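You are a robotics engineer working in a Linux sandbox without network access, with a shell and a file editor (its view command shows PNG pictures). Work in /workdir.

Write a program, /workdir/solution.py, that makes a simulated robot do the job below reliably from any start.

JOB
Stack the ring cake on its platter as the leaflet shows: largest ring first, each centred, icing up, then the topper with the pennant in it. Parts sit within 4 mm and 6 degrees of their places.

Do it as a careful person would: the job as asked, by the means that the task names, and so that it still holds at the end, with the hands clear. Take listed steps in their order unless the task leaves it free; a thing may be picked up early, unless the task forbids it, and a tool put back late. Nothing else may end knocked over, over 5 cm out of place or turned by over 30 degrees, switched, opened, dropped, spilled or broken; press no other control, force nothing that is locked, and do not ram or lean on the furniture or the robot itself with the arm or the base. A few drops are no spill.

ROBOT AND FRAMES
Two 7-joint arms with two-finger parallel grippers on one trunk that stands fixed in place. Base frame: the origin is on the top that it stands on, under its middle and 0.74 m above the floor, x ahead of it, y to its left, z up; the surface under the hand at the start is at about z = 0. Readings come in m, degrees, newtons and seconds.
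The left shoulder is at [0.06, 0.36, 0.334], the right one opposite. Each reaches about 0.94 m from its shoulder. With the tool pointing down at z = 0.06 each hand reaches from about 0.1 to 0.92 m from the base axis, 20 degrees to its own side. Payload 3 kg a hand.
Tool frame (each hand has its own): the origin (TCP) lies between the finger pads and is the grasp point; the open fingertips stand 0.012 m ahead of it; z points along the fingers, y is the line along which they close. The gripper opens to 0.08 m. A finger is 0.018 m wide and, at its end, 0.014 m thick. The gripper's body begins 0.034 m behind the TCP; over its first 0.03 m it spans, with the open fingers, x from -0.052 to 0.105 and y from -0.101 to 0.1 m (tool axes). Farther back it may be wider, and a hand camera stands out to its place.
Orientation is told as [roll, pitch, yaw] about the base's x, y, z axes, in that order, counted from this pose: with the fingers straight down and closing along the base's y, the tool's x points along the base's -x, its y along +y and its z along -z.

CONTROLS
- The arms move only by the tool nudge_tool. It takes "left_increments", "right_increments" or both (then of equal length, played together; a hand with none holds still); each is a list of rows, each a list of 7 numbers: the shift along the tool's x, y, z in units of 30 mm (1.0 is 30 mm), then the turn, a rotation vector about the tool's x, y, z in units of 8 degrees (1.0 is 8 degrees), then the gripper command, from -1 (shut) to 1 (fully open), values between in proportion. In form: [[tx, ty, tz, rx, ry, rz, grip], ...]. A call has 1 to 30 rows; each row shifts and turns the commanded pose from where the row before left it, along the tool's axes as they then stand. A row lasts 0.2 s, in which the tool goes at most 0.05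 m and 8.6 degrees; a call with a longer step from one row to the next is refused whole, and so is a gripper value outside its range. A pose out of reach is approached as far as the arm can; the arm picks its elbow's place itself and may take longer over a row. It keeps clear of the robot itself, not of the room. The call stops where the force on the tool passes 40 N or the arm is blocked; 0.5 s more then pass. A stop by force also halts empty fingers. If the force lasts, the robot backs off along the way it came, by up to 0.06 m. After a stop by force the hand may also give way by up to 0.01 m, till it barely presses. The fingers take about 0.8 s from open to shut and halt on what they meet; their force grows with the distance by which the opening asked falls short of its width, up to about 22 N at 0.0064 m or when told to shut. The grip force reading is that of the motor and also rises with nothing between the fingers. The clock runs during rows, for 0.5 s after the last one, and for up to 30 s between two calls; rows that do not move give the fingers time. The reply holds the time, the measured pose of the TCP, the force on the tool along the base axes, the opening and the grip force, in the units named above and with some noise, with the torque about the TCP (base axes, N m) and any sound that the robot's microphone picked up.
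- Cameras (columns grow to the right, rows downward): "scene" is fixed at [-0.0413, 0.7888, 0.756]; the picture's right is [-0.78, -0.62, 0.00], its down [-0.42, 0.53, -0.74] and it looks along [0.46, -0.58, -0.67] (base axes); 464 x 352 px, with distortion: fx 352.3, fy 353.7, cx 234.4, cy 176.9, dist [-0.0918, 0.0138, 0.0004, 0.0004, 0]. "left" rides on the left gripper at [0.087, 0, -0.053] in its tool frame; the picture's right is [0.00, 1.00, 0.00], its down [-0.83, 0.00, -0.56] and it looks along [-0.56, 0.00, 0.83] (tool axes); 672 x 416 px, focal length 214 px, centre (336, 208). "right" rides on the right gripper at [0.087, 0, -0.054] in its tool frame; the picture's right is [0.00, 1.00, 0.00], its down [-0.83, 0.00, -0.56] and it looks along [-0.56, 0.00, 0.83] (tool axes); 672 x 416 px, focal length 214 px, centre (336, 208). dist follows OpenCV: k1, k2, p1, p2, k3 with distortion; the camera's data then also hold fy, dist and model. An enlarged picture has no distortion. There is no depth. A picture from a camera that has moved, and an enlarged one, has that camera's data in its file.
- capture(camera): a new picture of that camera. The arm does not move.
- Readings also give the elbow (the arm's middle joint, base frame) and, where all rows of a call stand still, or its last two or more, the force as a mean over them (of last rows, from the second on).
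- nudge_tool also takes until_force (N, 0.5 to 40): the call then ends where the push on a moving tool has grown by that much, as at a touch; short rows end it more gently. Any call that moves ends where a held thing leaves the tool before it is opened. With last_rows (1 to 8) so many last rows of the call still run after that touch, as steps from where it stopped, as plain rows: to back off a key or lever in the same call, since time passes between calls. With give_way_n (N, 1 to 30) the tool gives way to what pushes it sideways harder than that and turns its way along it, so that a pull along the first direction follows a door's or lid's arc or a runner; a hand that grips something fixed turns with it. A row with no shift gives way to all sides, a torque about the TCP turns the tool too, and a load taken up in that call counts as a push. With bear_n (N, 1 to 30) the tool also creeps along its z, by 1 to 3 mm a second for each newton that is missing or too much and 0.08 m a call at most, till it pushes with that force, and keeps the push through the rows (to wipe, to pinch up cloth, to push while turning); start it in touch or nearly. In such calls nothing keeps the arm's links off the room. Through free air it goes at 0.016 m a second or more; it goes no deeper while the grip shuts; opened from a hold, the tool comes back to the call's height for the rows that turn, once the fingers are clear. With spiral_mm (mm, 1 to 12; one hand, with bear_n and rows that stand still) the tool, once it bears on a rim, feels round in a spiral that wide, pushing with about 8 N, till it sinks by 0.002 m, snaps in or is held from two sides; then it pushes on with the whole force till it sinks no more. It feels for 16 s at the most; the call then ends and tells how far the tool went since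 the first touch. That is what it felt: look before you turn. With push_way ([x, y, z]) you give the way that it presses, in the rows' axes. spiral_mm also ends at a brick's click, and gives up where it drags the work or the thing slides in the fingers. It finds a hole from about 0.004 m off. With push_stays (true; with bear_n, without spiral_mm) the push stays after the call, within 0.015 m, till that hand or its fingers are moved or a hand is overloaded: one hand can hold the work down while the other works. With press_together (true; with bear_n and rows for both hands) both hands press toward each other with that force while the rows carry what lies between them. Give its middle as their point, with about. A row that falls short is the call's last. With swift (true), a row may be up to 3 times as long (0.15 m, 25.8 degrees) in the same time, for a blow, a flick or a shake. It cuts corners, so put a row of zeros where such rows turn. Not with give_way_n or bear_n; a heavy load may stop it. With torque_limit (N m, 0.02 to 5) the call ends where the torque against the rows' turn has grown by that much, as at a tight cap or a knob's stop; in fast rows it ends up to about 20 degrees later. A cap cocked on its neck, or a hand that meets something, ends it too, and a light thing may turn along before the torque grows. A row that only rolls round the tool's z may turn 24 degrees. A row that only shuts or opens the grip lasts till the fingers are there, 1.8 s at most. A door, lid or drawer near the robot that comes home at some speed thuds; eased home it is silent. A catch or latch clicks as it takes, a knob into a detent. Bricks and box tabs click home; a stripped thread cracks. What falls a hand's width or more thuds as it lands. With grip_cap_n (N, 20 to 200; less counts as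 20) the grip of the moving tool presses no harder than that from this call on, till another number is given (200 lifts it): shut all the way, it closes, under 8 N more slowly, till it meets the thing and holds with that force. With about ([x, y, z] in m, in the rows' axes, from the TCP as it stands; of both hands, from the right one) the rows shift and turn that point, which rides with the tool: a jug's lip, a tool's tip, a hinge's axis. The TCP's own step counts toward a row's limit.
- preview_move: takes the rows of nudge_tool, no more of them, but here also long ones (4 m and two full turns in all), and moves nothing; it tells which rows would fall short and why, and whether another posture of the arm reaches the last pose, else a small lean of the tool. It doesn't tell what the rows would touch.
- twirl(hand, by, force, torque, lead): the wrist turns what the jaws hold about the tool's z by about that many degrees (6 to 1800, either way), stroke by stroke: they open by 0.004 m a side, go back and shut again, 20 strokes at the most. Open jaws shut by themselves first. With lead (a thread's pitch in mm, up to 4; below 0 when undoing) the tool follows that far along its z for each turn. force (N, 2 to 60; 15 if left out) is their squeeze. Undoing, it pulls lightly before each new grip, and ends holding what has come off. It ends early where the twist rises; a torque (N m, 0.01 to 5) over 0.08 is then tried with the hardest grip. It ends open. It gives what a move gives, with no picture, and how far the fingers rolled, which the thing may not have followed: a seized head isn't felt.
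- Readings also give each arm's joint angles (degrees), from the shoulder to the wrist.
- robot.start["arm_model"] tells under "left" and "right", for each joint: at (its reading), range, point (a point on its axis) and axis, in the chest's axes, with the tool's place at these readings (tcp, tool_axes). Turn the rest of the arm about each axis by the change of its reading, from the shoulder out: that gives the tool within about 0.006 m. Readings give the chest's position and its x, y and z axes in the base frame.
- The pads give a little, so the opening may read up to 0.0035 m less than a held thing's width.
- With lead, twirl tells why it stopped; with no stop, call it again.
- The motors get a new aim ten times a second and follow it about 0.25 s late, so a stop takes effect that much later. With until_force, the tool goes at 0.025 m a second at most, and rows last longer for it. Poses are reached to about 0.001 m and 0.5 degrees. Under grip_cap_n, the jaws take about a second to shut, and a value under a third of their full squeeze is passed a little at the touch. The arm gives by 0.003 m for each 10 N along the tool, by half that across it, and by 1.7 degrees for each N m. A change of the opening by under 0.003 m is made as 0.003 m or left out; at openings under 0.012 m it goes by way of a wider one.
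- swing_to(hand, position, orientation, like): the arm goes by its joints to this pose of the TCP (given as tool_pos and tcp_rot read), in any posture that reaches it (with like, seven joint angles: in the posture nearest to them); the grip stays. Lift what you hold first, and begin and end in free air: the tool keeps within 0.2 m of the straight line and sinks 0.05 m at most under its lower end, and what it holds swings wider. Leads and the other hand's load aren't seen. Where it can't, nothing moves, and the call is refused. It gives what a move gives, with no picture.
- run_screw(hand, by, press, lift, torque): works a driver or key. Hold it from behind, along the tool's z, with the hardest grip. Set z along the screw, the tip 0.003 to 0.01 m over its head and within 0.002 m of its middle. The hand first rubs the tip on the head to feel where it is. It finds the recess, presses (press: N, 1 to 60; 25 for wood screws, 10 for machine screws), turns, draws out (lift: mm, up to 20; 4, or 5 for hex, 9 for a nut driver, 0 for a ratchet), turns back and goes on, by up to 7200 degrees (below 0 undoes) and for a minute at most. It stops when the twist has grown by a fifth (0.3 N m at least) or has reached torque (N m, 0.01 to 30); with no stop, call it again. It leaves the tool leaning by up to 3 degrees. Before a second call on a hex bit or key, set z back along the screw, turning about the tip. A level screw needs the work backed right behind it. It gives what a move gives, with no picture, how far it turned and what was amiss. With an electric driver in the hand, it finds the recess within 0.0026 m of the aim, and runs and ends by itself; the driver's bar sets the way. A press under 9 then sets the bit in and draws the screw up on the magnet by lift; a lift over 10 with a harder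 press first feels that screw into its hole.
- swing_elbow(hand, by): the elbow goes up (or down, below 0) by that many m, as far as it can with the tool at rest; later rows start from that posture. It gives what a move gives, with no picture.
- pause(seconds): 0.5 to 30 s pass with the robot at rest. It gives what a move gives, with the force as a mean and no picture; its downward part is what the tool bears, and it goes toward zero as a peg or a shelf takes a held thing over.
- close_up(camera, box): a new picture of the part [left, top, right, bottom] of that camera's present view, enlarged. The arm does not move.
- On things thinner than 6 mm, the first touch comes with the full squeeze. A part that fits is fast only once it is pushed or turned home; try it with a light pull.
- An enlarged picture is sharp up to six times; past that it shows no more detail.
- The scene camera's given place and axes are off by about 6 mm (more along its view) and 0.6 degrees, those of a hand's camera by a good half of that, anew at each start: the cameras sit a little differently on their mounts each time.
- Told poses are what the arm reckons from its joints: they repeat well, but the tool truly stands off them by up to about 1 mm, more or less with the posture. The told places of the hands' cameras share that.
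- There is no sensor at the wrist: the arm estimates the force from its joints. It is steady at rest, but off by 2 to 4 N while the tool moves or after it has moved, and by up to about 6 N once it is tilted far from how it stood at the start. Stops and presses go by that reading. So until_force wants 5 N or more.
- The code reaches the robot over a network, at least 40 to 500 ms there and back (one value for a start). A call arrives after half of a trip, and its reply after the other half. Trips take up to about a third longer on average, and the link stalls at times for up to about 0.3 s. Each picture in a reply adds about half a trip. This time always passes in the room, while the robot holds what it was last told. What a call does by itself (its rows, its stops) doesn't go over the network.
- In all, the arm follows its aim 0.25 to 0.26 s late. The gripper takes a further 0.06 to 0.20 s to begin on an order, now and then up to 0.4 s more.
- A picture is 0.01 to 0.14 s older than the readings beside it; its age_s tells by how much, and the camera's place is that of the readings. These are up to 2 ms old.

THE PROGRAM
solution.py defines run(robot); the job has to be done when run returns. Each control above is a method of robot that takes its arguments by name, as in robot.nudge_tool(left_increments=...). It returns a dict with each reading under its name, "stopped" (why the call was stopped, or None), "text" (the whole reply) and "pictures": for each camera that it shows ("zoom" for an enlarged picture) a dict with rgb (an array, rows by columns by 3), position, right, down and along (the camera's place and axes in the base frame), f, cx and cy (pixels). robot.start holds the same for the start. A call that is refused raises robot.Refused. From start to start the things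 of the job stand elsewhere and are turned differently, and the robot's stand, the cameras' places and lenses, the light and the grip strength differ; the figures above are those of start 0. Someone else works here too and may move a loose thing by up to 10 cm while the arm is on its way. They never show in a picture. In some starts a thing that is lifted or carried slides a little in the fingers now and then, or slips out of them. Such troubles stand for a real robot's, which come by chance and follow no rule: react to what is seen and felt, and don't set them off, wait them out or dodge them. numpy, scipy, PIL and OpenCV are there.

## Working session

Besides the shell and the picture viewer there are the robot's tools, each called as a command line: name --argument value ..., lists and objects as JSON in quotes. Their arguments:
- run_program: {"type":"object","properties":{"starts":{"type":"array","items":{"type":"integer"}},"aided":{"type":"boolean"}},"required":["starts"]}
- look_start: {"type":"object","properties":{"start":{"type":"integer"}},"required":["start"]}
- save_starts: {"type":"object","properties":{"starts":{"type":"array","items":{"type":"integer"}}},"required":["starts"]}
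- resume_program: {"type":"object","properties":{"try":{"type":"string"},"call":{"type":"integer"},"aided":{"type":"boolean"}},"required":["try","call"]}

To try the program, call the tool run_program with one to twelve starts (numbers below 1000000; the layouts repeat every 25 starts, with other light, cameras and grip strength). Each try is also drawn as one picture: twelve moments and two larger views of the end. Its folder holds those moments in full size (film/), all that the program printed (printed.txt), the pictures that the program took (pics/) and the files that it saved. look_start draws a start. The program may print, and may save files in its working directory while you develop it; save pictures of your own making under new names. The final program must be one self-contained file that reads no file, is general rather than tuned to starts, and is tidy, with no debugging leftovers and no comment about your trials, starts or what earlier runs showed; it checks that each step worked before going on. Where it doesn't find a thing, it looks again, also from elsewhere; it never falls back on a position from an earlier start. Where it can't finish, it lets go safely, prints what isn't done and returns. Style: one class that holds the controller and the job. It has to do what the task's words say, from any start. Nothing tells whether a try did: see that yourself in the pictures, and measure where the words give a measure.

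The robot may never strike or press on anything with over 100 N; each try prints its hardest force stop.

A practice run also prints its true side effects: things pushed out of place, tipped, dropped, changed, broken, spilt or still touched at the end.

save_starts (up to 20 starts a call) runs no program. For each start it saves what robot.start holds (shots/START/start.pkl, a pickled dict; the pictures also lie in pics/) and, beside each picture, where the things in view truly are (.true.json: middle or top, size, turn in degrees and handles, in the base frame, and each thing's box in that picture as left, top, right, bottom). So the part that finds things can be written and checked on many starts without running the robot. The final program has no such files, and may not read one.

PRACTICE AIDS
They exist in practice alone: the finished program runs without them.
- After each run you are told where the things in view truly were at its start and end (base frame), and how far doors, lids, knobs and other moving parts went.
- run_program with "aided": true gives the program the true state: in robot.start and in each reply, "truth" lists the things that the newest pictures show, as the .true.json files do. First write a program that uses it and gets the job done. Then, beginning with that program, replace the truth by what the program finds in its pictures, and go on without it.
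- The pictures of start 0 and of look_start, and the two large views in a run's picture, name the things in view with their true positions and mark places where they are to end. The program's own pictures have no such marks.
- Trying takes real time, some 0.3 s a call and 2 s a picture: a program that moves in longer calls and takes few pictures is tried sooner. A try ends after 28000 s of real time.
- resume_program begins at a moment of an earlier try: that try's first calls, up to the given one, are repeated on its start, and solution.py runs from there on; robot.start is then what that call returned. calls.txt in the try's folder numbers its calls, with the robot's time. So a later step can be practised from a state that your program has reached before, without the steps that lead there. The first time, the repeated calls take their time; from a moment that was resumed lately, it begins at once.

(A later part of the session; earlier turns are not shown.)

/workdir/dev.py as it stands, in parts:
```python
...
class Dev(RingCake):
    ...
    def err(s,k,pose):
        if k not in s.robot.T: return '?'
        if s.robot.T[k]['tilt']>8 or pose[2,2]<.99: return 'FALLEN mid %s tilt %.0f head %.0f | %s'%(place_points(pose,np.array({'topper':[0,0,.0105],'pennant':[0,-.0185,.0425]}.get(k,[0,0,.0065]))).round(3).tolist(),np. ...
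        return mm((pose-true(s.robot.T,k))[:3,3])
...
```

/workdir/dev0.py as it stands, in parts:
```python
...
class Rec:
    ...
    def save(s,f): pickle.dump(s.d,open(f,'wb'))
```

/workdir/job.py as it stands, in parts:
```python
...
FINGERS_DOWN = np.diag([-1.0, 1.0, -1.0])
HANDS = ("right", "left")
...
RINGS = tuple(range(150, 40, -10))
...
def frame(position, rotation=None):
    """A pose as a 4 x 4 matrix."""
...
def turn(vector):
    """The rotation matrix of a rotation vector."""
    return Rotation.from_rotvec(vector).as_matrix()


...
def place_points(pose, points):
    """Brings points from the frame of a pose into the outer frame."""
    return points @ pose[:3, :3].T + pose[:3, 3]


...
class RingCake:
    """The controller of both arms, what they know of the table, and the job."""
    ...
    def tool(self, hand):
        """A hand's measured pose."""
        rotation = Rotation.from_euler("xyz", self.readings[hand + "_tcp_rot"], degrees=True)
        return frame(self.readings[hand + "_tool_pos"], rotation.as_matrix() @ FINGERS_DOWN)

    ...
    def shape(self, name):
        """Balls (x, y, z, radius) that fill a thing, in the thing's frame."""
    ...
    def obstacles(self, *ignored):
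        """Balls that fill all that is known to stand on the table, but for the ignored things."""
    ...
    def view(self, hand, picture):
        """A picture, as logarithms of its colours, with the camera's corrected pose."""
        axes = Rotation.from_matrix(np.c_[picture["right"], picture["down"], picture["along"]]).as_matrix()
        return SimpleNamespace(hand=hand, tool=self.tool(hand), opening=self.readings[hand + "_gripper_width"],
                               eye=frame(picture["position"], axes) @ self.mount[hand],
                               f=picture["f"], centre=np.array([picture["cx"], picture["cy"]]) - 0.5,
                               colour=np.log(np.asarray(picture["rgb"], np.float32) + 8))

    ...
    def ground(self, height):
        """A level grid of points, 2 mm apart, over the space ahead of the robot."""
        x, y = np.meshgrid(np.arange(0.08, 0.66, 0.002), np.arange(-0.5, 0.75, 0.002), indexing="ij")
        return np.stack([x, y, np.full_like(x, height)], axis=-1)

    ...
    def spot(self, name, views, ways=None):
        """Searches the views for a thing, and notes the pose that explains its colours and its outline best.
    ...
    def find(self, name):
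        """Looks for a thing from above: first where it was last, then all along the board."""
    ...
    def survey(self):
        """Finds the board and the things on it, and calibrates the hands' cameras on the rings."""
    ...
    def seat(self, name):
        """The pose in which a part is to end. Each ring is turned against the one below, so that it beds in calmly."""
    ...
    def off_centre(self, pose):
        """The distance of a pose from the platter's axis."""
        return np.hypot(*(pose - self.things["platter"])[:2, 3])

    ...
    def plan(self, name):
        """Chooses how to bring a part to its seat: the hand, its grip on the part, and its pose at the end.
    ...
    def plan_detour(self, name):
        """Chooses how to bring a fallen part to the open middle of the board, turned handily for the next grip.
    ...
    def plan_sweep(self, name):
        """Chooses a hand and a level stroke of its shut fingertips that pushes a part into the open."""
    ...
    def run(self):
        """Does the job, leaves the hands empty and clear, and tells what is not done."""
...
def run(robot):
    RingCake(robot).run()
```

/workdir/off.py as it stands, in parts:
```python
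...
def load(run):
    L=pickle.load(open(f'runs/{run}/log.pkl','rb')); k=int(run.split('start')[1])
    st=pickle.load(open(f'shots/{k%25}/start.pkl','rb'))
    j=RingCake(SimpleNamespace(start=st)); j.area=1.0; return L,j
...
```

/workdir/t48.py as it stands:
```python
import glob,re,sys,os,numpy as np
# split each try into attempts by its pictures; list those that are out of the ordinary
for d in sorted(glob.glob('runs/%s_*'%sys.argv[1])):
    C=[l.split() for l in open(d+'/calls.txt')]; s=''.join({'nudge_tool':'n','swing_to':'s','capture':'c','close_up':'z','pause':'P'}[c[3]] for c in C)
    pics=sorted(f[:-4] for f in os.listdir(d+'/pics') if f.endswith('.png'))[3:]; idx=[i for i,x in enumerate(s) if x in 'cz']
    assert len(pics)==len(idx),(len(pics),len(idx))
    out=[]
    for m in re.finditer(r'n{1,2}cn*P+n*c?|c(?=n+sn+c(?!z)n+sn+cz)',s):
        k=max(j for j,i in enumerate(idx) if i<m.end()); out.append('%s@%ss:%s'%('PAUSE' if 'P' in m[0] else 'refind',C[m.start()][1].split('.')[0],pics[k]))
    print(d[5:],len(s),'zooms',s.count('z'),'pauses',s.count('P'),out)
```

View /workdir/runs/069_start249/film.png

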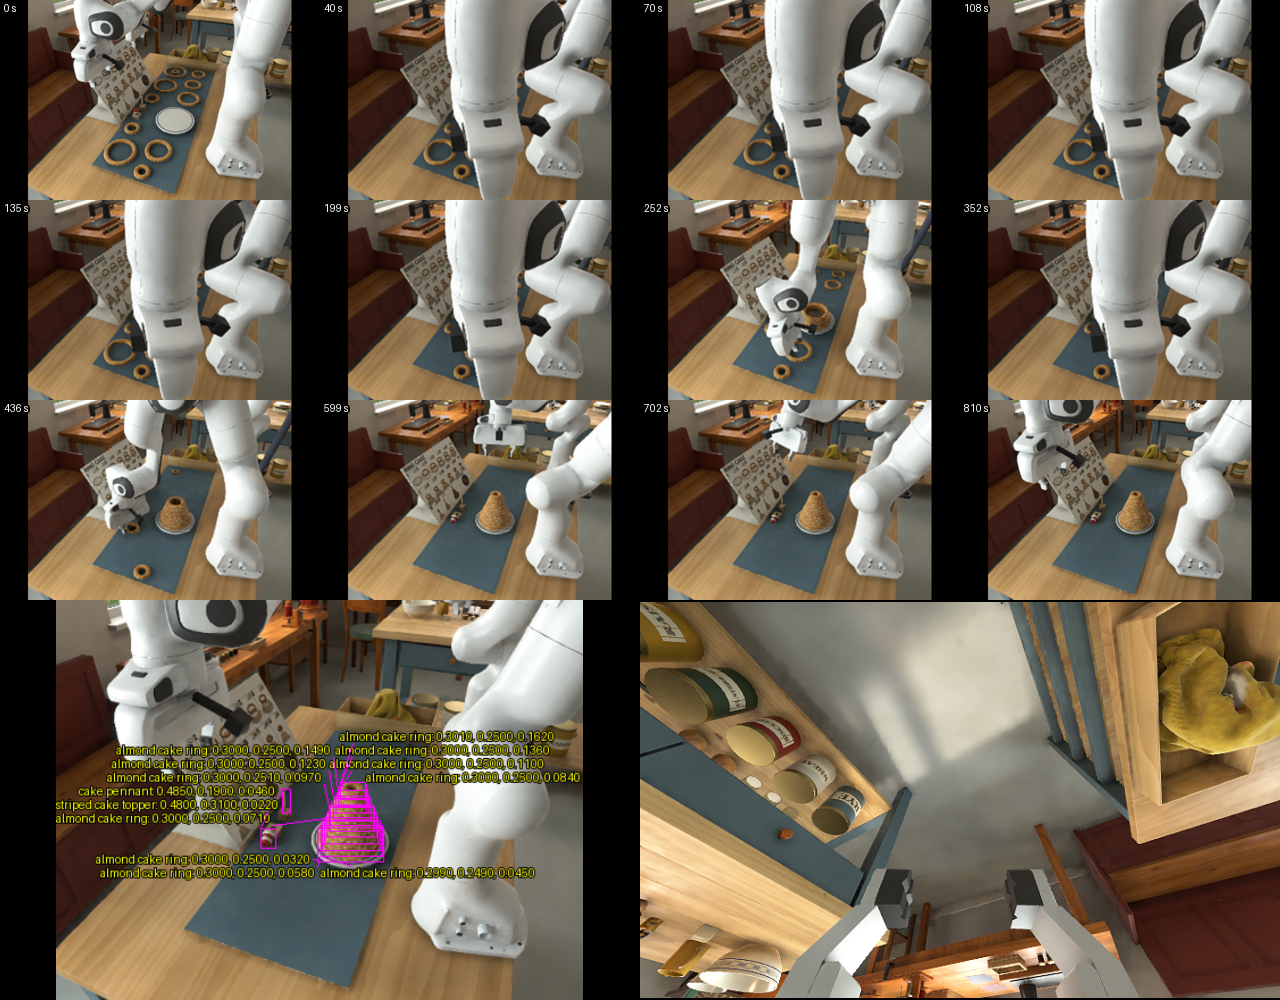

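```bash
cd /workdir && python t48.py 069; for s in 249 253; do echo == $s; python - <<E
import os
d='runs/069_start$s'
C=[l.split() for l in open(d+'/calls.txt')]
pics=sorted(f[:-4] for f in os.listdir(d+'/pics') if f.endswith('.png'))[3:]
k=0; out=[]
for c in C:
    ch={'nudge_tool':'n','swing_to':'s','capture':'c','close_up':'z','pause':'P'}[c[3]]
    if ch in 'cz':
        out.append('[%s@%s %s]'%(c[0],c[1].split('.')[0],pics[k])); k+=1
    else: out.append(ch)
s=''.join(out); i=s.find('[3',s.find('[2')); print(s[-2300:])
E
done
```

```text
069_start246 436 zooms 45 pauses 0 []
069_start247 455 zooms 45 pauses 0 ['refind@361s:270_right']
069_start248 435 zooms 43 pauses 0 []
069_start249 538 zooms 36 pauses 9 ['refind@587s:461_left']
069_start250 437 zooms 45 pauses 0 []
069_start251 431 zooms 43 pauses 0 []
069_start252 431 zooms 43 pauses 0 []
069_start253 489 zooms 37 pauses 0 []
069_start254 451 zooms 43 pauses 0 []
069_start255 453 zooms 45 pauses 0 ['refind@240s:199_left']
069_start256 440 zooms 45 pauses 0 []
069_start257 439 zooms 45 pauses 0 []
== 249
nn[141@214 168_right]n[143@217 170_right]nnnnsn[150@228 178_right][151@229 179_zoom]nsn[155@232 183_right][156@233 184_zoom]nsnsn[162@244 191_left][163@245 192_zoom]nsn[167@250 196_left]n[169@252 199_left]nnnn[174@258 204_left]n[176@262 206_left]nnnnsn[183@271 214_left][184@272 215_zoom]nsn[188@275 219_left][189@276 220_zoom]nsn[193@282 225_left][194@282 226_zoom]nsnsn[200@296 233_right]n[202@297 235_right]nnnn[207@304 240_right]n[209@308 242_right]nnnnsn[216@320 250_right][217@320 251_zoom]nsn[221@324 255_right][222@324 256_zoom]nsn[226@331 261_right][227@331 262_zoom]nsn[231@338 266_right]n[233@339 268_right]nnnn[238@346 273_right]n[240@351 276_right]nnnnsn[247@361 283_right][248@361 284_zoom]nsn[252@365 288_right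][253@366 289_zoom]nsn[257@372 294_right][258@372 295_zoom]nsn[262@380 299_right]n[264@381 301_right]nnnn[269@388 306_right]n[271@391 309_right]nnnnsn[278@402 316_right][279@402 317_zoom]nsn[283@405 321_right][284@406 322_zoom]nsn[288@414 327_right][289@414 328_zoom]nsnsn[295@428 334_left]n[297@430 336_left]nnnnnnn[305@440 345_left]n[307@443 347_left]nnnnsn[314@452 354_left][315@452 355_zoom]nsn[319@456 359_left][320@456 360_zoom]nsn[324@462 365_left][325@463 366_zoom]nsn[329@468 370_left]n[331@470 372_left]nnnnn[337@477 378_left]n[339@482 380_left]nnnnsn[346@491 388_left][347@491 389_zoom]nsn[351@494 393_left][352@495 394_zoom]nsn[356@501 398_left][357@501 399_zoom]nsnsn[363@515 406_right]n[365@516 408_right]nnnnnn[372@525 415_right]n[374@530 417_right]nnnnsn[381@540 425_right][382@540 426_zoom]nsn[386@546 430_zoom]n[388@548 432_zoom]nnnn[393@554 437_zoom]nPPPPPPPPP[404@567 448_zoom]nnnsnsn[412@582 457_left]nsn[416@587 461_left]nsn[420@593 465_left]nsn[424@600 470_left][425@601 471_zoom]nsn[429@610 475_left]nsn[433@616 479_left]nsn[437@622 483_left]nsn[441@634 488_left]nsn[445@640 492_left]nsn[449@646 496_left]nsn[453@657 500_left]nsn[457@662 504_left]nsn[461@668 509_left]nsn[465@679 513_left]nsn[469@684 517_left]nsn[473@689 521_left]nsn[477@700 525_left]nsn[481@705 530_left]nsn[485@711 534_left]nsn[489@723 538_left]nsn[493@729 542_left]nsn[497@734 546_left]nsn[501@746 551_left]nsn[505@750 555_left]nsn[509@755 559_left]nsn[513@766 563_left]nsn[517@771 567_left]nsn[521@777 571_left]nsn[525@788 576_left]nsn[529@793 580_left]nsn[533@798 584_left]nsnsn
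== 253
 115_zoom]nsnsn[100@148 122_left]n[102@150 125_left]nnnn[107@155 130_left]n[109@159 133_left]nnnnsn[116@168 141_left][117@169 142_zoom]nsn[121@172 146_left][122@172 147_zoom]nsn[126@177 151_left][127@177 152_zoom]nsnsn[133@191 160_right]n[135@192 162_right]nnnn[140@198 167_right]n[142@201 169_right]nnnnsn[149@211 177_right][150@211 178_zoom]nsn[154@215 183_right][155@215 184_zoom]nsn[159@220 188_right][160@220 189_zoom]nsnsn[166@232 196_left]n[168@234 198_left]nnnn[173@240 204_left]n[175@242 206_left]nnnnsn[182@251 213_left][183@251 214_zoom]nsn[187@254 219_left][188@254 220_zoom]nsn[192@260 224_left][193@260 225_zoom]nsnsn[199@273 232_right]n[201@275 234_right]nnnn[206@280 239_right]n[208@284 242_right]nnnnsn[215@294 249_right][216@294 250_zoom]nsn[220@298 254_right][221@298 255_zoom]nsn[225@304 260_right][226@304 261_zoom]nsn[230@309 265_right]n[232@311 267_right]nnnn[237@316 272_right]n[239@322 275_right]nnnnsn[246@332 282_right][247@332 283_zoom]nsn[251@335 287_right][252@335 288_zoom]nsn[256@341 293_right][257@341 294_zoom]nsn[261@347 298_right]n[263@349 300_right]nnnn[268@354 305_right]n[270@358 307_right]nnnnsn[277@368 315_right][278@368 316_zoom]nsn[282@371 320_right][283@371 321_zoom]nsn[287@378 325_right][288@378 326_zoom]nsnsn[294@390 333_left]n[296@392 335_left]nnnnn[302@399 341_left]n[304@402 344_left]nnnnsn[311@410 351_left][312@411 352_zoom]nsn[316@414 356_left][317@414 357_zoom]nsn[321@419 361_left][322@419 362_zoom]nsn[326@424 367_left]n[328@426 369_left]nnnnn[334@432 375_left]n[336@436 377_left]nnnnsn[343@445 384_left][344@445 385_zoom]nsn[348@448 390_left][349@448 391_zoom]nsn[353@454 395_left][354@454 396_zoom]nsnsn[360@467 402_right]n[362@469 404_right]nnnnn[368@476 411_right]n[370@481 413_right]nnnnsn[377@490 420_right][378@490 421_zoom]nsn[382@496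 425_zoom]n[384@497 428_zoom]nnnn[389@504 433_zoom]n[391@507 435_zoom][392@507 436_right]nnn[396@512 440_zoom][397@512 441_right]nnn[401@517 445_zoom][402@517 446_right]nnnnnnnsnsn[414@540 459_left]nsn[418@544 463_left]nsn[422@547 467_left]nsn[426@550 471_left]nsnsn[432@562 478_right]nsnsn[438@573 484_left]nsnsn[444@583 491_right]nsnsn[450@593 497_left]nsnsn[456@604 503_right]nsn[460@608 507_right]nsnsn[466@619 514_left]nsnsn[472@629 520_right]nsnsn[478@639 526_left]nsnsn[484@650 533_right]nsnsn
```

```bash
cd /workdir && python - <<'E'
from PIL import Image
d='runs/069_start249/pics/'
N=['432_zoom','437_zoom','448_zoom','457_left','475_left','479_left']
W=Image.new('RGB',(672*2,416*3))
for i,n in enumerate(N):
    W.paste(Image.open(d+n+'.png').convert('RGB').resize((672,416)),(672*(i%2),416*(i//2)))
W.save('v249.png')
import json
for n in N: print(n,json.load(open(d+n+'.json')))
E
sed -n 383,413p runs/069_start249/calls.txt
```

```text
432_zoom {'position': [0.4102, 0.2321, 0.1217], 'right': [-0.5023, 0.8647, -0.0008], 'down': [0.7154, 0.4162, 0.5613], 'along': [0.4857, 0.2813, -0.8277], 'f': 428.2, 'cx': 340.0, 'cy': 58.8, 'age_s': 0.023}
437_zoom {'position': [0.4103, 0.2324, 0.1221], 'right': [-0.5022, 0.8647, -0.0007], 'down': [0.7154, 0.4161, 0.5614], 'along': [0.4858, 0.2814, -0.8276], 'f': 535.2, 'cx': 342.0, 'cy': -27.5, 'age_s': 0.028}
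448_zoom {'position': [0.3607, 0.2246, 0.1906], 'right': [-0.5027, 0.8645, 0.0031], 'down': [0.7141, 0.4132, 0.5651], 'along': [0.4871, 0.2863, -0.825], 'f': 535.2, 'cx': 340.5, 'cy': -27.3, 'age_s': 0.024}
457_left {'position': [0.4361, 0.267, 0.3598], 'right': [0.8664, 0.4995, 0.0006], 'down': [0.4843, -0.8405, 0.2431], 'along': [0.1219, -0.2103, -0.9701], 'f': 214.1, 'cx': 336.0, 'cy': 208.0, 'age_s': 0.017}
475_left {'position': [0.4799, 0.2992, 0.36], 'right': [0.8657, 0.5007, 0.0016], 'down': [0.4852, -0.8398, 0.2434], 'along': [0.1231, -0.21, -0.97], 'f': 214.1, 'cx': 336.0, 'cy': 208.0, 'age_s': 0.034}
479_left {'position': [0.5291, 0.3698, 0.2499], 'right': [0.866, -0.4999, -0.0004], 'down': [-0.4843, -0.8393, 0.247], 'along': [-0.1238, -0.2138, -0.969], 'f': 214.1, 'cx': 336.0, 'cy': 208.0, 'age_s': 0.049}
383 542.9 s nudge_tool
384 544.5 s swing_to
385 546.4 s nudge_tool
386 546.6 s close_up
387 548.0 s nudge_tool
388 548.1 s close_up
389 549.1 s nudge_tool
390 551.6 s nudge_tool
391 553.0 s nudge_tool
392 554.5 s nudge_tool
393 554.7 s close_up
394 556.4 s nudge_tool
395 557.6 s pause
396 558.7 s pause
397 559.9 s pause
398 561.1 s pause
399 562.2 s pause
400 563.4 s pause
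401 564.6 s pause
402 565.7 s pause
403 566.9 s pause
404 567.1 s close_up
405 568.7 s nudge_tool
406 570.1 s nudge_tool
407 571.4 s nudge_tool
408 576.9 s swing_to
409 577.7 s nudge_tool
410 580.8 s swing_to
411 581.9 s nudge_tool
412 582.1 s capture
413 583.7 s nudge_tool
```

View /workdir/v249.png

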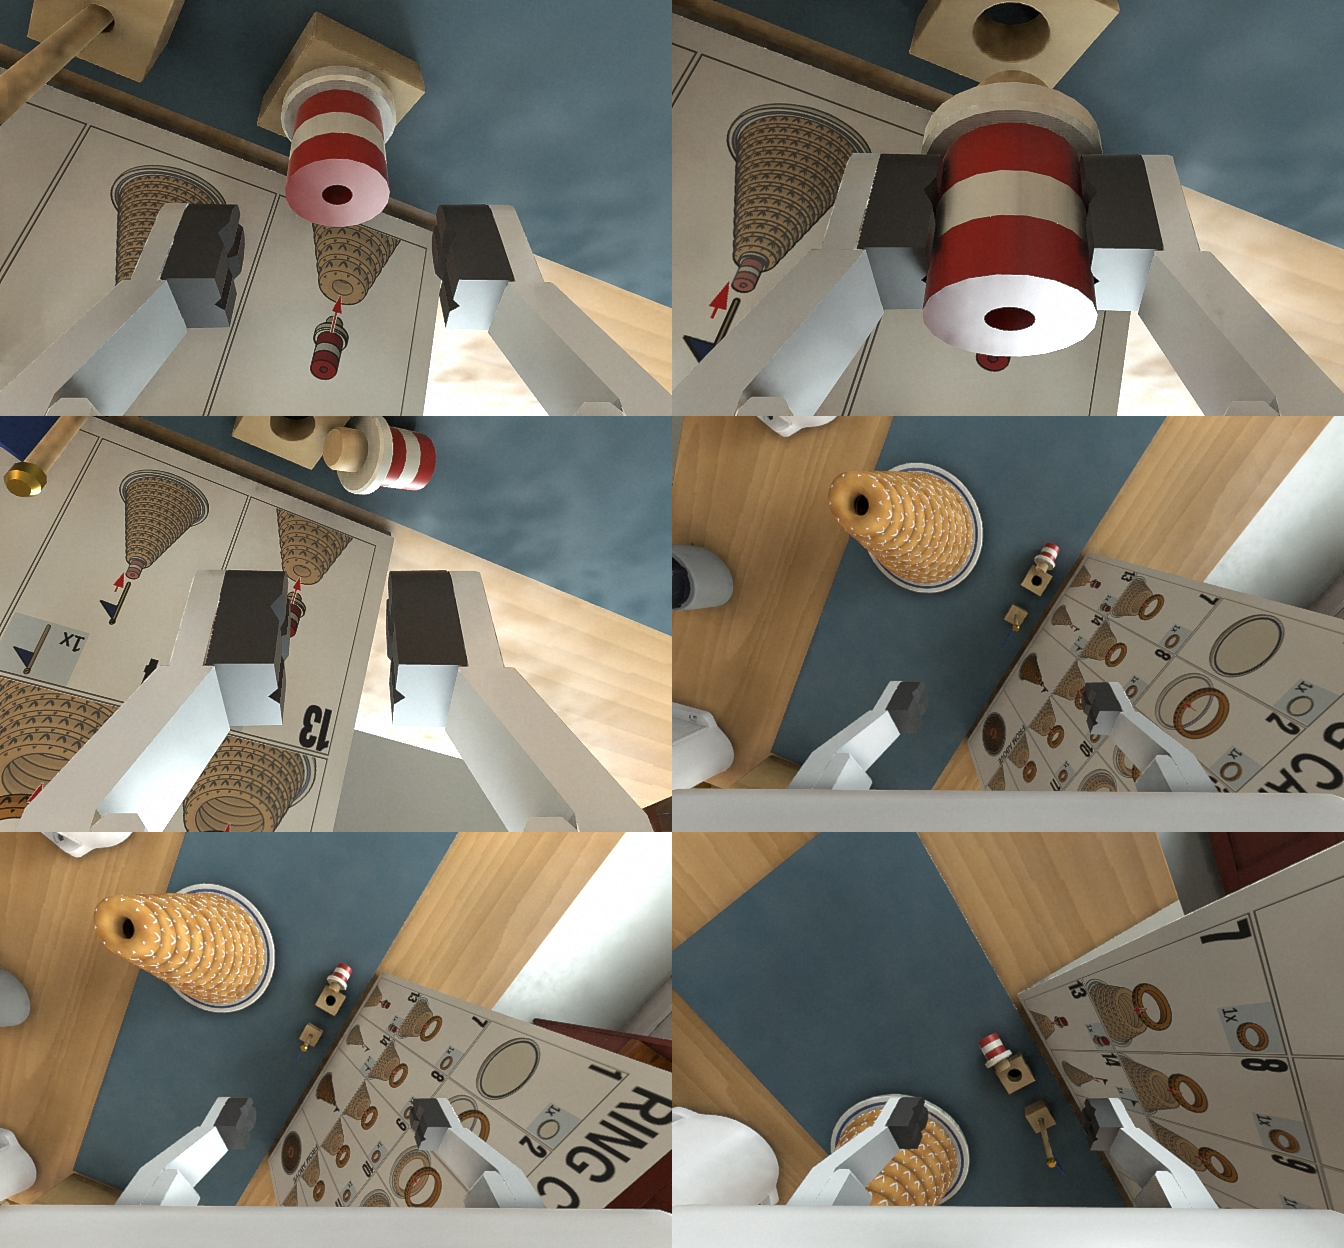

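```bash
cd /workdir && python - <<'E'
from PIL import Image
d='runs/069_start253/pics/'
N=['421_zoom','433_zoom','435_zoom','436_right','440_zoom','446_right','459_left','463_left']
W=Image.new('RGB',(560*2,347*4))
for i,n in enumerate(N):
    W.paste(Image.open(d+n+'.png').convert('RGB').resize((560,347)),(560*(i%2),347*(i//2)))
W.save('v253.png')
import json
for n in N: print(n,json.load(open(d+n+'.json')))
E
sed -n 374,416p runs/069_start253/calls.txt | tr '\n' ';'
```

```text
421_zoom {'position': [0.3029, 0.2006, 0.3553], 'right': [-0.2581, 0.9662, -0.0023], 'down': [0.9359, 0.2506, 0.2473], 'along': [0.2395, 0.0617, -0.969], 'f': 1173.5, 'cx': 305.0, 'cy': 504.2, 'age_s': 0.023}
433_zoom {'position': [0.4123, 0.1826, 0.1215], 'right': [-0.4983, 0.867, 0.0011], 'down': [0.7179, 0.4118, 0.5613], 'along': [0.4862, 0.2805, -0.8276], 'f': 535.2, 'cx': 310.2, 'cy': 15.8, 'age_s': 0.016}
435_zoom {'position': [0.2281, 0.1566, 0.2678], 'right': [-0.4982, 0.8671, 0.0014], 'down': [0.718, 0.4116, 0.5614], 'along': [0.4862, 0.2806, -0.8276], 'f': 535.2, 'cx': 310.2, 'cy': 15.8, 'age_s': 0.029}
436_right {'position': [0.2282, 0.1566, 0.2678], 'right': [-0.4982, 0.867, 0.0014], 'down': [0.7179, 0.4116, 0.5615], 'along': [0.4862, 0.2807, -0.8275], 'f': 214.1, 'cx': 336.0, 'cy': 208.0, 'age_s': 0.022}
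440_zoom {'position': [0.2283, 0.1568, 0.2671], 'right': [-0.4984, 0.8669, 0.0023], 'down': [0.717, 0.4107, 0.5633], 'along': [0.4875, 0.2824, -0.8262], 'f': 535.2, 'cx': 310.2, 'cy': 15.8, 'age_s': 0.025}
446_right {'position': [0.2281, 0.1565, 0.2678], 'right': [-0.4985, 0.8669, 0.0026], 'down': [0.7167, 0.4105, 0.5638], 'along': [0.4876, 0.2828, -0.826], 'f': 214.1, 'cx': 336.0, 'cy': 208.0, 'age_s': 0.041}
459_left {'position': [0.3008, 0.2008, 0.3601], 'right': [0.9649, 0.2625, 0.0007], 'down': [0.2542, -0.9354, 0.2457], 'along': [0.0651, -0.237, -0.9693], 'f': 214.1, 'cx': 336.0, 'cy': 208.0, 'age_s': 0.037}
463_left {'position': [0.4869, 0.225, 0.3601], 'right': [0.8686, 0.4956, 0.0018], 'down': [0.4801, -0.8423, 0.2446], 'along': [0.1228, -0.2117, -0.9696], 'f': 214.1, 'cx': 336.0, 'cy': 208.0, 'age_s': 0.032}
374 487.1 s nudge_tool;375 489.5 s swing_to;376 490.4 s nudge_tool;377 490.5 s capture;378 490.6 s close_up;379 492.8 s nudge_tool;380 494.2 s swing_to;381 496.0 s nudge_tool;382 496.0 s close_up;383 497.3 s nudge_tool;384 497.4 s close_up;385 498.2 s nudge_tool;386 500.6 s nudge_tool;387 502.4 s nudge_tool;388 504.3 s nudge_tool;389 504.4 s close_up;390 507.6 s nudge_tool;391 507.6 s close_up;392 507.8 s capture;393 510.3 s nudge_tool;394 511.3 s nudge_tool;395 512.6 s nudge_tool;396 512.7 s close_up;397 512.9 s capture;398 515.2 s nudge_tool;399 516.1 s nudge_tool;400 517.5 s nudge_tool;401 517.6 s close_up;402 517.8 s capture;403 520.1 s nudge_tool;404 521.1 s nudge_tool;405 524.2 s nudge_tool;406 526.3 s nudge_tool;407 527.5 s nudge_tool;408 528.8 s nudge_tool;409 530.4 s nudge_tool;410 534.6 s swing_to;411 535.4 s nudge_tool;412 539.3 s swing_to;413 540.3 s nudge_tool;414 540.4 s capture;415 541.2 s nudge_tool;416 543.0 s swing_to;
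```

View /workdir/v253.png

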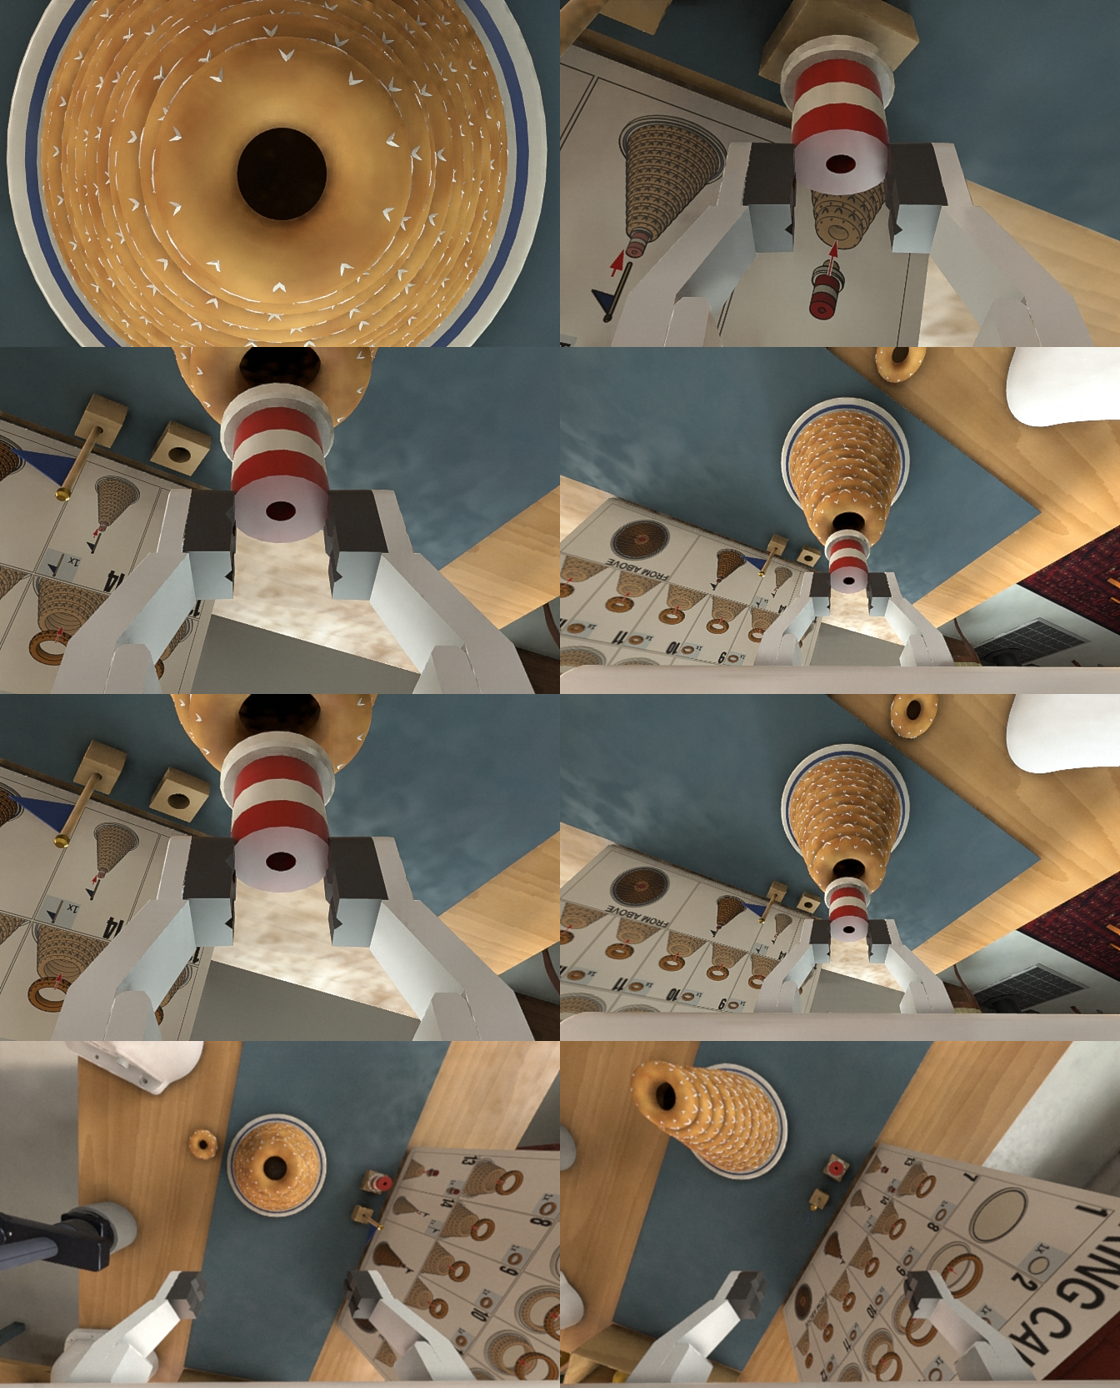

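```bash
cd /workdir && cat fake.py | head -60; cat crop.py | head -50; cat ed.py; ls shots | head -30 | tr '\n' ' '; nproc
```

```text
"""kinematic stand-in for dry runs of the planner"""
import pickle,json,sys,numpy as np,time
from dev import *
class Fake:
    class Refused(Exception): pass
    def __init__(s,k):
        s.start=pickle.load(open(f'shots/{k}/start.pkl','rb')); s.r={k:v for k,v in s.start.items() if k!='pictures'}
        T={}
        for c in('scene','left','right'):
            for kk in (k,):
                d=json.load(open(f'shots/{kk}/pics/000_{c}.true.json')); d=d if isinstance(d,list) else d.get('things',d)
                for t in d:
                    if 'size' in t: T[(t['name'],round(max(t['size']),2))]=t
        s.T=list(T.values()); s.start['truth']=[dict(t) for t in s.T]; s.hold=None; s.t=0; s.trace=[]
    def pose(s,h): return frame(s.r[h+'_tool_pos'],Rotation.from_euler('xyz',s.r[h+'_tcp_rot'],degrees=True).as_matrix()@FINGERS_DOWN)
    def nudge_tool(s,**kw):
        h='left' if 'left_increments' in kw else 'right'; P=s.pose(h); assert len(kw[h+'_increments'])<=30
        for r in kw[h+'_increments']:
            assert np.linalg.norm(r[:3])*.03<=.05 and np.linalg.norm(r[3:6])*8<=8.6 and abs(r[6])<=1,r
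            P=P@frame(np.array(r[:3])*.03,turn(np.radians(r[3:6])*8)); s.t+=.2; s.trace.append((h,P))
            w=(r[6]+1)*.04; name=s.spy.held
            if name and (h=='right' or name in RINGS) and abs(w-s.j.grip_plan(name)[0])>1e-4:
                t=[t for t in s.T if (key(t)==name or(key(t)=='ring' and round(max(t['size'])*1000)==name))][0]
                if s.hold is None: s.hold=np.linalg.inv(P)@frame(t['centre'])
                t['centre']=(P@s.hold)[:3,3].round(4).tolist()
            elif h=='right' or name in RINGS or not name: s.hold=None
        s.t+=.8; s.r.update({h+'_tool_pos':P[:3,3].round(5).tolist(),h+'_tcp_rot':Rotation.from_matrix(P[:3,:3]@FINGERS_DOWN).as_euler('xyz',degrees=True).tolist(),h+'_gripper_width':{'topper':.024,'pennant':.006}.get(s.spy.held,w-.0015),h+'_gripper_force':9,'time':round(s.t,1),'stopped':None,'truth':[dict(t) for t in s.T]}); return dict(s.r)
    def swing_to(s,hand,position,orientation,like):
        s.r.update({hand+'_tool_pos':position,hand+'_tcp_rot':orientation,'stopped':None}); s.t+=2; return dict(s.r)
    def capture(s,camera): return {'pictures':{camera:s.start['pictures'][camera]}}
    def close_up(s,**kw): return {}
if __name__=='__main__':
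    f=Fake(int(sys.argv[1])); print(len(f.T)); spy=Spy(f); f.spy=spy; j=Aided(spy); f.j=j; t0=time.time(); j.run(); print(time.time()-t0,f.t)
    for h in HANDS:
        A=np.array([j.posture(h,P) for hh,P in f.trace if hh==h]); print(h,A.min(0),A.max(0))
from off import *
def crop(run,i,k,half=.06,size=330,c=None):
    L=LOG(run); i=near(L,i); e=L[i]; p=list(e['pictures'].values())[0]; c=np.array(e['T'][k]['centre'] if c is None else c)-p['position']; z=c@p['along']; u=np.array([c@p['right'],c@p['down']])/z*p['f']+[p['cx'],p['cy']]
    w=int(p['f']/z*half); im=cv2.getRectSubPix(p['rgb'],(2*w,2*w),tuple(map(float,u))); im=cv2.resize(im,(size,size),interpolation=cv2.INTER_CUBIC)[...,::-1].copy(); cv2.putText(im,f'{run[-7:]} {i}',(2,12),0,.4,(0,255,255)); return im
def near(L,i):
    while 'state' not in L[i]: i-=1
    return i
_c={}
def LOG(run):
    if run not in _c: _c[run]=pickle.load(open(f'runs/{run}/log.pkl','rb'))
    return _c[run]
def restore(run,i):
    L=LOG(run); k=int(run.split('start')[1]); j=RingCake(SimpleNamespace(start=pickle.load(open(f'shots/{k%25}/start.pkl','rb'))))
    i=near(L,i); st=L[i]['state']
    for a in('things','held','mount','opening'): setattr(j,a,dict(st[a]))
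    j.stack=list(st['stack']); j.board=st['board']; j.fixtures=st['fixtures']; j.working=set(st['working'])
    g=j.ground(0); j.area=np.all(np.abs(g[..., :2] - j.board.mean(0)) < np.ptp(j.board, axis=0) / 2 + 0.02, axis=2)
    b=(j.board,j.area,j.fixtures); j.find_board([V(j,L,n) for n in [n for n,x in enumerate(L) if x['tag'].startswith('survey') and 'state' in x][:2]]); j.board,j.area,j.fixtures=b
    v=V(j,L,i); j.aim={h:j.tool(h) for h in HANDS}
    return L,j,v
if __name__=='__main__':
    sheet([crop('031_start19',403,'pennant',.08),crop('031_start21',327,'pennant',.08),crop('031_start21',335,'pennant',.08),crop('031_start16',221,70,.1),crop('031_start20',310,'topper',.05),crop('031_start21',327,'pennant',.08,c=[.508,.089,.009])],3)
import re
class Ed:
    def __init__(s,f='job.py'): s.f=f; s.s=open(f).read()
    def rep(s,a,b,n=1):
        assert s.s.count(a)>=1,a
        assert n==0 or s.s.count(a)==n,(s.s.count(a),a)
        s.s=s.s.replace(a,b)
    def method(s,name,new):
        m=re.search(r'^    def %s\(.*?(?=^    def |^    # ---|^\ndef run)'%name,s.s,re.S|re.M); assert m,name
        s.s=s.s[:m.start()]+(new.strip('\n')+'\n\n' if new else '')+s.s[m.end():]
    def __enter__(s): return s
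    def __exit__(s,t,*a):
        if t is None: open(s.f,'w').write(s.s)
0 1 10 11 12 13 14 15 16 17 18 19 2 20 21 22 23 24 25 26 27 28 29 3 30 31 32 33 34 35 2
```

```bash
cd /workdir && cat > rp.py <<'E'
"""offline state from the pictures of an unaided try"""
import sys,os,json,pickle,importlib,numpy as np
from PIL import Image
import job
from job import *
def pic(run,n):
    d='runs/%s/pics/'%run; f=[x for x in os.listdir(d) if x.startswith('%03d_'%n) and x.endswith('.png')][0] if isinstance(n,int) else n+'.png'
    p=json.load(open(d+f[:-4]+'.json')); p['rgb']=np.array(Image.open(d+f).convert('RGB')); return p
def eye(p): return frame(p['position'],Rotation.from_matrix(np.c_[p['right'],p['down'],p['along']]).as_matrix())
class Kin:
    class Refused(Exception): pass
    def __init__(s,run):
        s.run=run; k=int(run.split('start')[1]); s.start=pickle.load(open(f'shots/{k%25}/start.pkl','rb')); s.r={k:v for k,v in s.start.items() if k!='pictures'}
        s.names=sorted(f[:-4] for f in os.listdir('runs/%s/pics'%run) if f.endswith('.png'))[3:]; s.k=0
    def pose(s,h): return frame(s.r[h+'_tool_pos'],Rotation.from_euler('xyz',s.r[h+'_tcp_rot'],degrees=True).as_matrix()@FINGERS_DOWN)
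    def put(s,h,P): s.r.update({h+'_tool_pos':P[:3,3].tolist(),h+'_tcp_rot':Rotation.from_matrix(P[:3,:3]@FINGERS_DOWN).as_euler('xyz',degrees=True).tolist(),'stopped':None})
    def nudge_tool(s,**kw):
        h='left' if 'left_increments' in kw else 'right'; P=s.pose(h)
        for r in kw[h+'_increments']: P=P@frame(np.array(r[:3])*.03,turn(np.radians(r[3:6])*8))
        s.put(h,P); s.r[h+'_gripper_width']=(r[6]+1)*.04; return dict(s.r)
    def swing_to(s,hand,position,orientation,like):
        s.r.update({hand+'_tool_pos':position,hand+'_tcp_rot':orientation,'stopped':None}); return dict(s.r)
    def capture(s,camera):
        s.k+=1; return {'pictures':{camera:pic(s.run,s.names[s.k-1])}}
def state(run,level=11):
    f='/tmp/st_%s.pkl'%run; r=Kin(run); j=RingCake(r)
    j.rel={h:np.linalg.inv(j.camera[h].tool)@j.camera[h].eye for h in HANDS}
    keys=('board','mount','cast','things','home','fixtures','camera')
    if os.path.exists(f) and not os.environ.get('FRESH'):
        j.__dict__.update(pickle.load(open(f,'rb'))); j.find_area() if hasattr(j,'find_area') else setattr(j,'area',np.all(np.abs(j.ground(0)[..., :2] - j.board.mean(0)) < np.ptp(j.board, axis=0) / 2 + 0.02, axis=2))
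    else:
        assert j.survey(); pickle.dump({k:getattr(j,k) for k in keys},open(f,'wb'))
    for n in RINGS[:level]: j.things[n]=j.seat(n); j.stack.append(n)
    return j
def V(j,n,hand,opening=.08):
    p=pic(j.robot.run,n); j.robot.put(hand,eye(p)@np.linalg.inv(j.rel[hand])); j.robot.r[hand+'_gripper_width']=opening; j.readings=dict(j.robot.r); j.aim[hand]=j.tool(hand); return j.view(hand,p)
def show(T): return T[:3,3].round(4).tolist(),T[:3,2].round(2).tolist()
E
cat > t70.py <<'E'
from rp import *
import time
j=state('069_start249'); print(j.board,j.fixtures[-2:])
vs=[V(j,n,'left') for n in (475,479,483)]
print(j.spot('topper',vs),show(j.things['topper']))
for f in (j.plan,j.plan_detour,j.plan_sweep):
    t=time.time(); r=f('topper'); print(f.__name__,r and r[0],time.time()-t)
pose=j.things['topper']
sh=j.shape('topper'); P=place_points(pose,sh[:,:3]); B=j.obstacles('topper'); d=np.linalg.norm(P[:,None]-B[None,:,:3],axis=2)-sh[:,3:]-B[None,:,3]; print(d.min(),B[d.min(0).argmin()])
E
python t70.py
```

```text
[[ 0.196 -0.294]
 [ 0.522  0.584]] [[0.48487208 0.27477165 0.005      0.024     ]
 [0.48472445 0.20866339 0.01       0.018     ]]
True ([0.48, 0.3001, 0.0252], [-0.03, 0.95, -0.32])
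plan None 0.04787492752075195
plan_detour None 0.37164759635925293
plan_sweep None 4.620281457901001
-0.0027337321692048437 [0.48487208 0.27477165 0.005      0.024     ]
```

```bash
cd /workdir && cat > mc.py <<'E'
"""which resting poses of a fallen part have a plan"""
from rp import *
import time,sys
def sample(j,name,rng,box):
    while True:
        xy=rng.uniform(*box)
        if name=='topper': z,tilt=.021,99
        elif name=='pennant': z,tilt=.008,89
        else: z,tilt=.005,0
        R=Rotation.from_euler('zyz',[rng.choice([0,180]) if name=='pennant' else 0,tilt,rng.uniform(0,360)],degrees=True).as_matrix()
        pose=frame([*xy,z],R); sh=j.shape(name); P=place_points(pose,sh[:,:3]); B=j.obstacles(name)
        d=(np.linalg.norm(P[:,None]-B[None,:,:3],axis=2)-sh[:,3:]-B[None,:,3]).min()
        if d>-.002 and P[:,0].max()<j.board[1,0]+.012 and j.off_centre(pose)>.09: return pose,d
if __name__=='__main__':
    run,name,n=sys.argv[1],sys.argv[2],int(sys.argv[3]); name=int(name) if name.isdigit() else name
    j=state(run,RINGS.index(name) if name in RINGS else 11); rng=np.random.default_rng(0); py=j.things['platter'][1,3]
    if name=='pennant': j.things['topper']=j.seat('topper'); j.stack.append('topper')
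    box=([.37,py-.14],[.53,py+.12]) if len(sys.argv)<5 else ([.2,py-.25],[.53,py+.25])
    cnt={}; t0=time.time()
    for i in range(n):
        pose,d=sample(j,name,rng,box); j.things[name]=pose
        k='plan' if j.plan(name) else 'detour' if name not in RINGS and j.plan_detour(name) else 'sweep' if j.plan_sweep(name) else 'none'
        cnt[k]=cnt.get(k,0)+1
        if k=='none': print('  none',(pose[:2,3]-[0,py]).round(3).tolist(),'head %.0f'%np.degrees(np.arctan2(pose[1,2],pose[0,2])),'gap %.3f'%d,flush=True)
    print(name,cnt,time.time()-t0)
E
export OMP_NUM_THREADS=1 OPENBLAS_NUM_THREADS=1; (timeout 550 python mc.py 069_start249 topper 120 > mc_t.txt &  timeout 550 python mc.py 069_start249 pennant 120 > mc_p.txt; wait); cat mc_t.txt mc_p.txt
```

```text
  none [0.512, -0.081] head -136 gap 0.016
  none [0.497, -0.08] head 19 gap 0.008
  none [0.522, -0.02] head -87 gap 0.008
  none [0.45, -0.002] head -77 gap 0.006
  none [0.491, -0.007] head -26 gap 0.000
  none [0.425, -0.028] head -12 gap 0.010
  none [0.512, -0.081] head 45 gap 0.004
  none [0.508, -0.076] head 51 gap 0.009
  none [0.51, -0.017] head -31 gap 0.002
  none [0.444, -0.008] head -76 gap 0.008
  none [0.499, -0.013] head -4 gap 0.002
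  none [0.529, 0.063] head 175 gap 0.004
  none [0.483, 0.073] head -7 gap 0.011
  none [0.516, -0.016] head -49 gap 0.001
  none [0.519, 0.038] head -63 gap 0.001
  none [0.521, -0.088] head -176 gap 0.011
  none [0.514, -0.051] head 86 gap -0.001
  none [0.506, 0.074] head 141 gap 0.017
  none [0.478, 0.058] head 40 gap -0.000
  none [0.453, -0.02] head 103 gap 0.009
  none [0.52, -0.039] head 59 gap 0.001
  none [0.434, -0.064] head 100 gap 0.023
  none [0.459, -0.039] head -135 gap -0.002
  none [0.474, -0.075] head -24 gap 0.004
  none [0.514, -0.024] head 146 gap 0.002
  none [0.513, -0.096] head 54 gap 0.005
topper {'detour': 86, 'none': 26, 'plan': 7, 'sweep': 1} 168.05018997192383
  none [0.45, -0.002] head -77 gap 0.003
  none [0.46, -0.073] head 87 gap -0.001
  none [0.498, -0.015] head -67 gap 0.000
  none [0.505, -0.014] head 171 gap 0.007
  none [0.397, 0.07] head 135 gap 0.025
  none [0.401, 0.039] head -87 gap 0.011
  none [0.525, 0.028] head 107 gap 0.010
  none [0.483, 0.002] head -124 gap -0.001
pennant {'detour': 63, 'sweep': 28, 'plan': 21, 'none': 8} 245.00307416915894
```

```bash
cd /workdir && cat > t71.py <<'E'
from rp import *
j=state('069_start249')
vs=[V(j,n,'left') for n in (470,475,479,483)]
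ims=[]
for v,z in ((vs[0],.018),(vs[2],.018),(vs[3],.018),(vs[3],.005)):
    x,y=np.meshgrid(np.arange(.43,.58,.0005),np.arange(.14,.35,.0005),indexing='ij')
    c=j.sample(v,np.stack([x,y,np.full_like(x,z)],-1)); im=np.nan_to_num(np.exp(c)-8).clip(0,255).astype(np.uint8).copy()
    for k in range(0,300,20): im[k,::4]=(255,255,0)
    for k in range(0,420,20): im[::4,k]=(255,255,0)
    ims.append(im)
Image.fromarray(np.vstack([np.hstack(ims[:2]),np.hstack(ims[2:])])).resize((1260,900),Image.BICUBIC).save('v1.png')
E
python t71.py
```

```text
(no output)
```

View /workdir/v1.png

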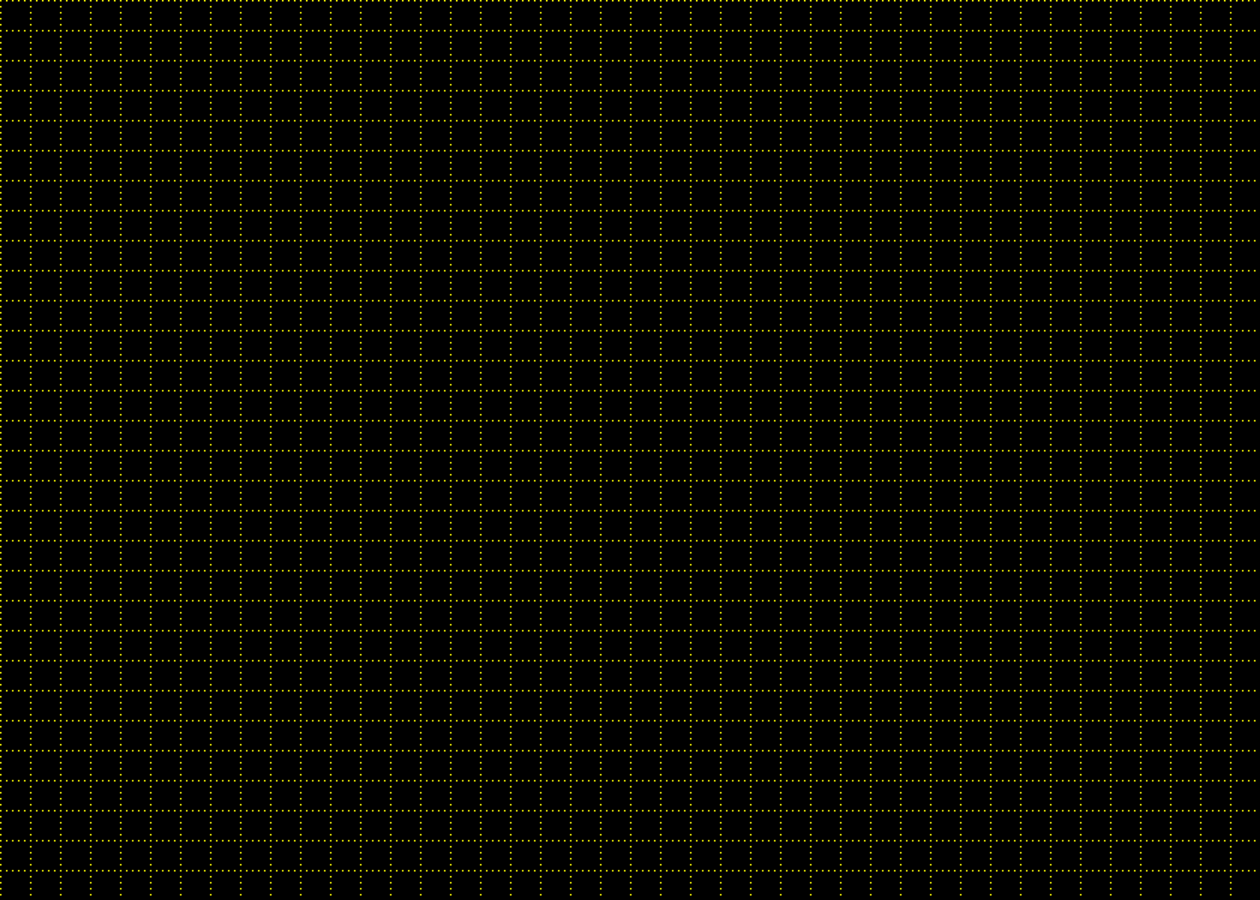

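```bash
cd /workdir && sed -i 's/im=np.nan_to_num(np.exp(c)-8)/im=np.nan_to_num(np.exp(c+j.cast["left"])-8)/; s/resize((1260,900)/resize((1092,780)/' t71.py && python t71.py
```

```text
(no output)
```

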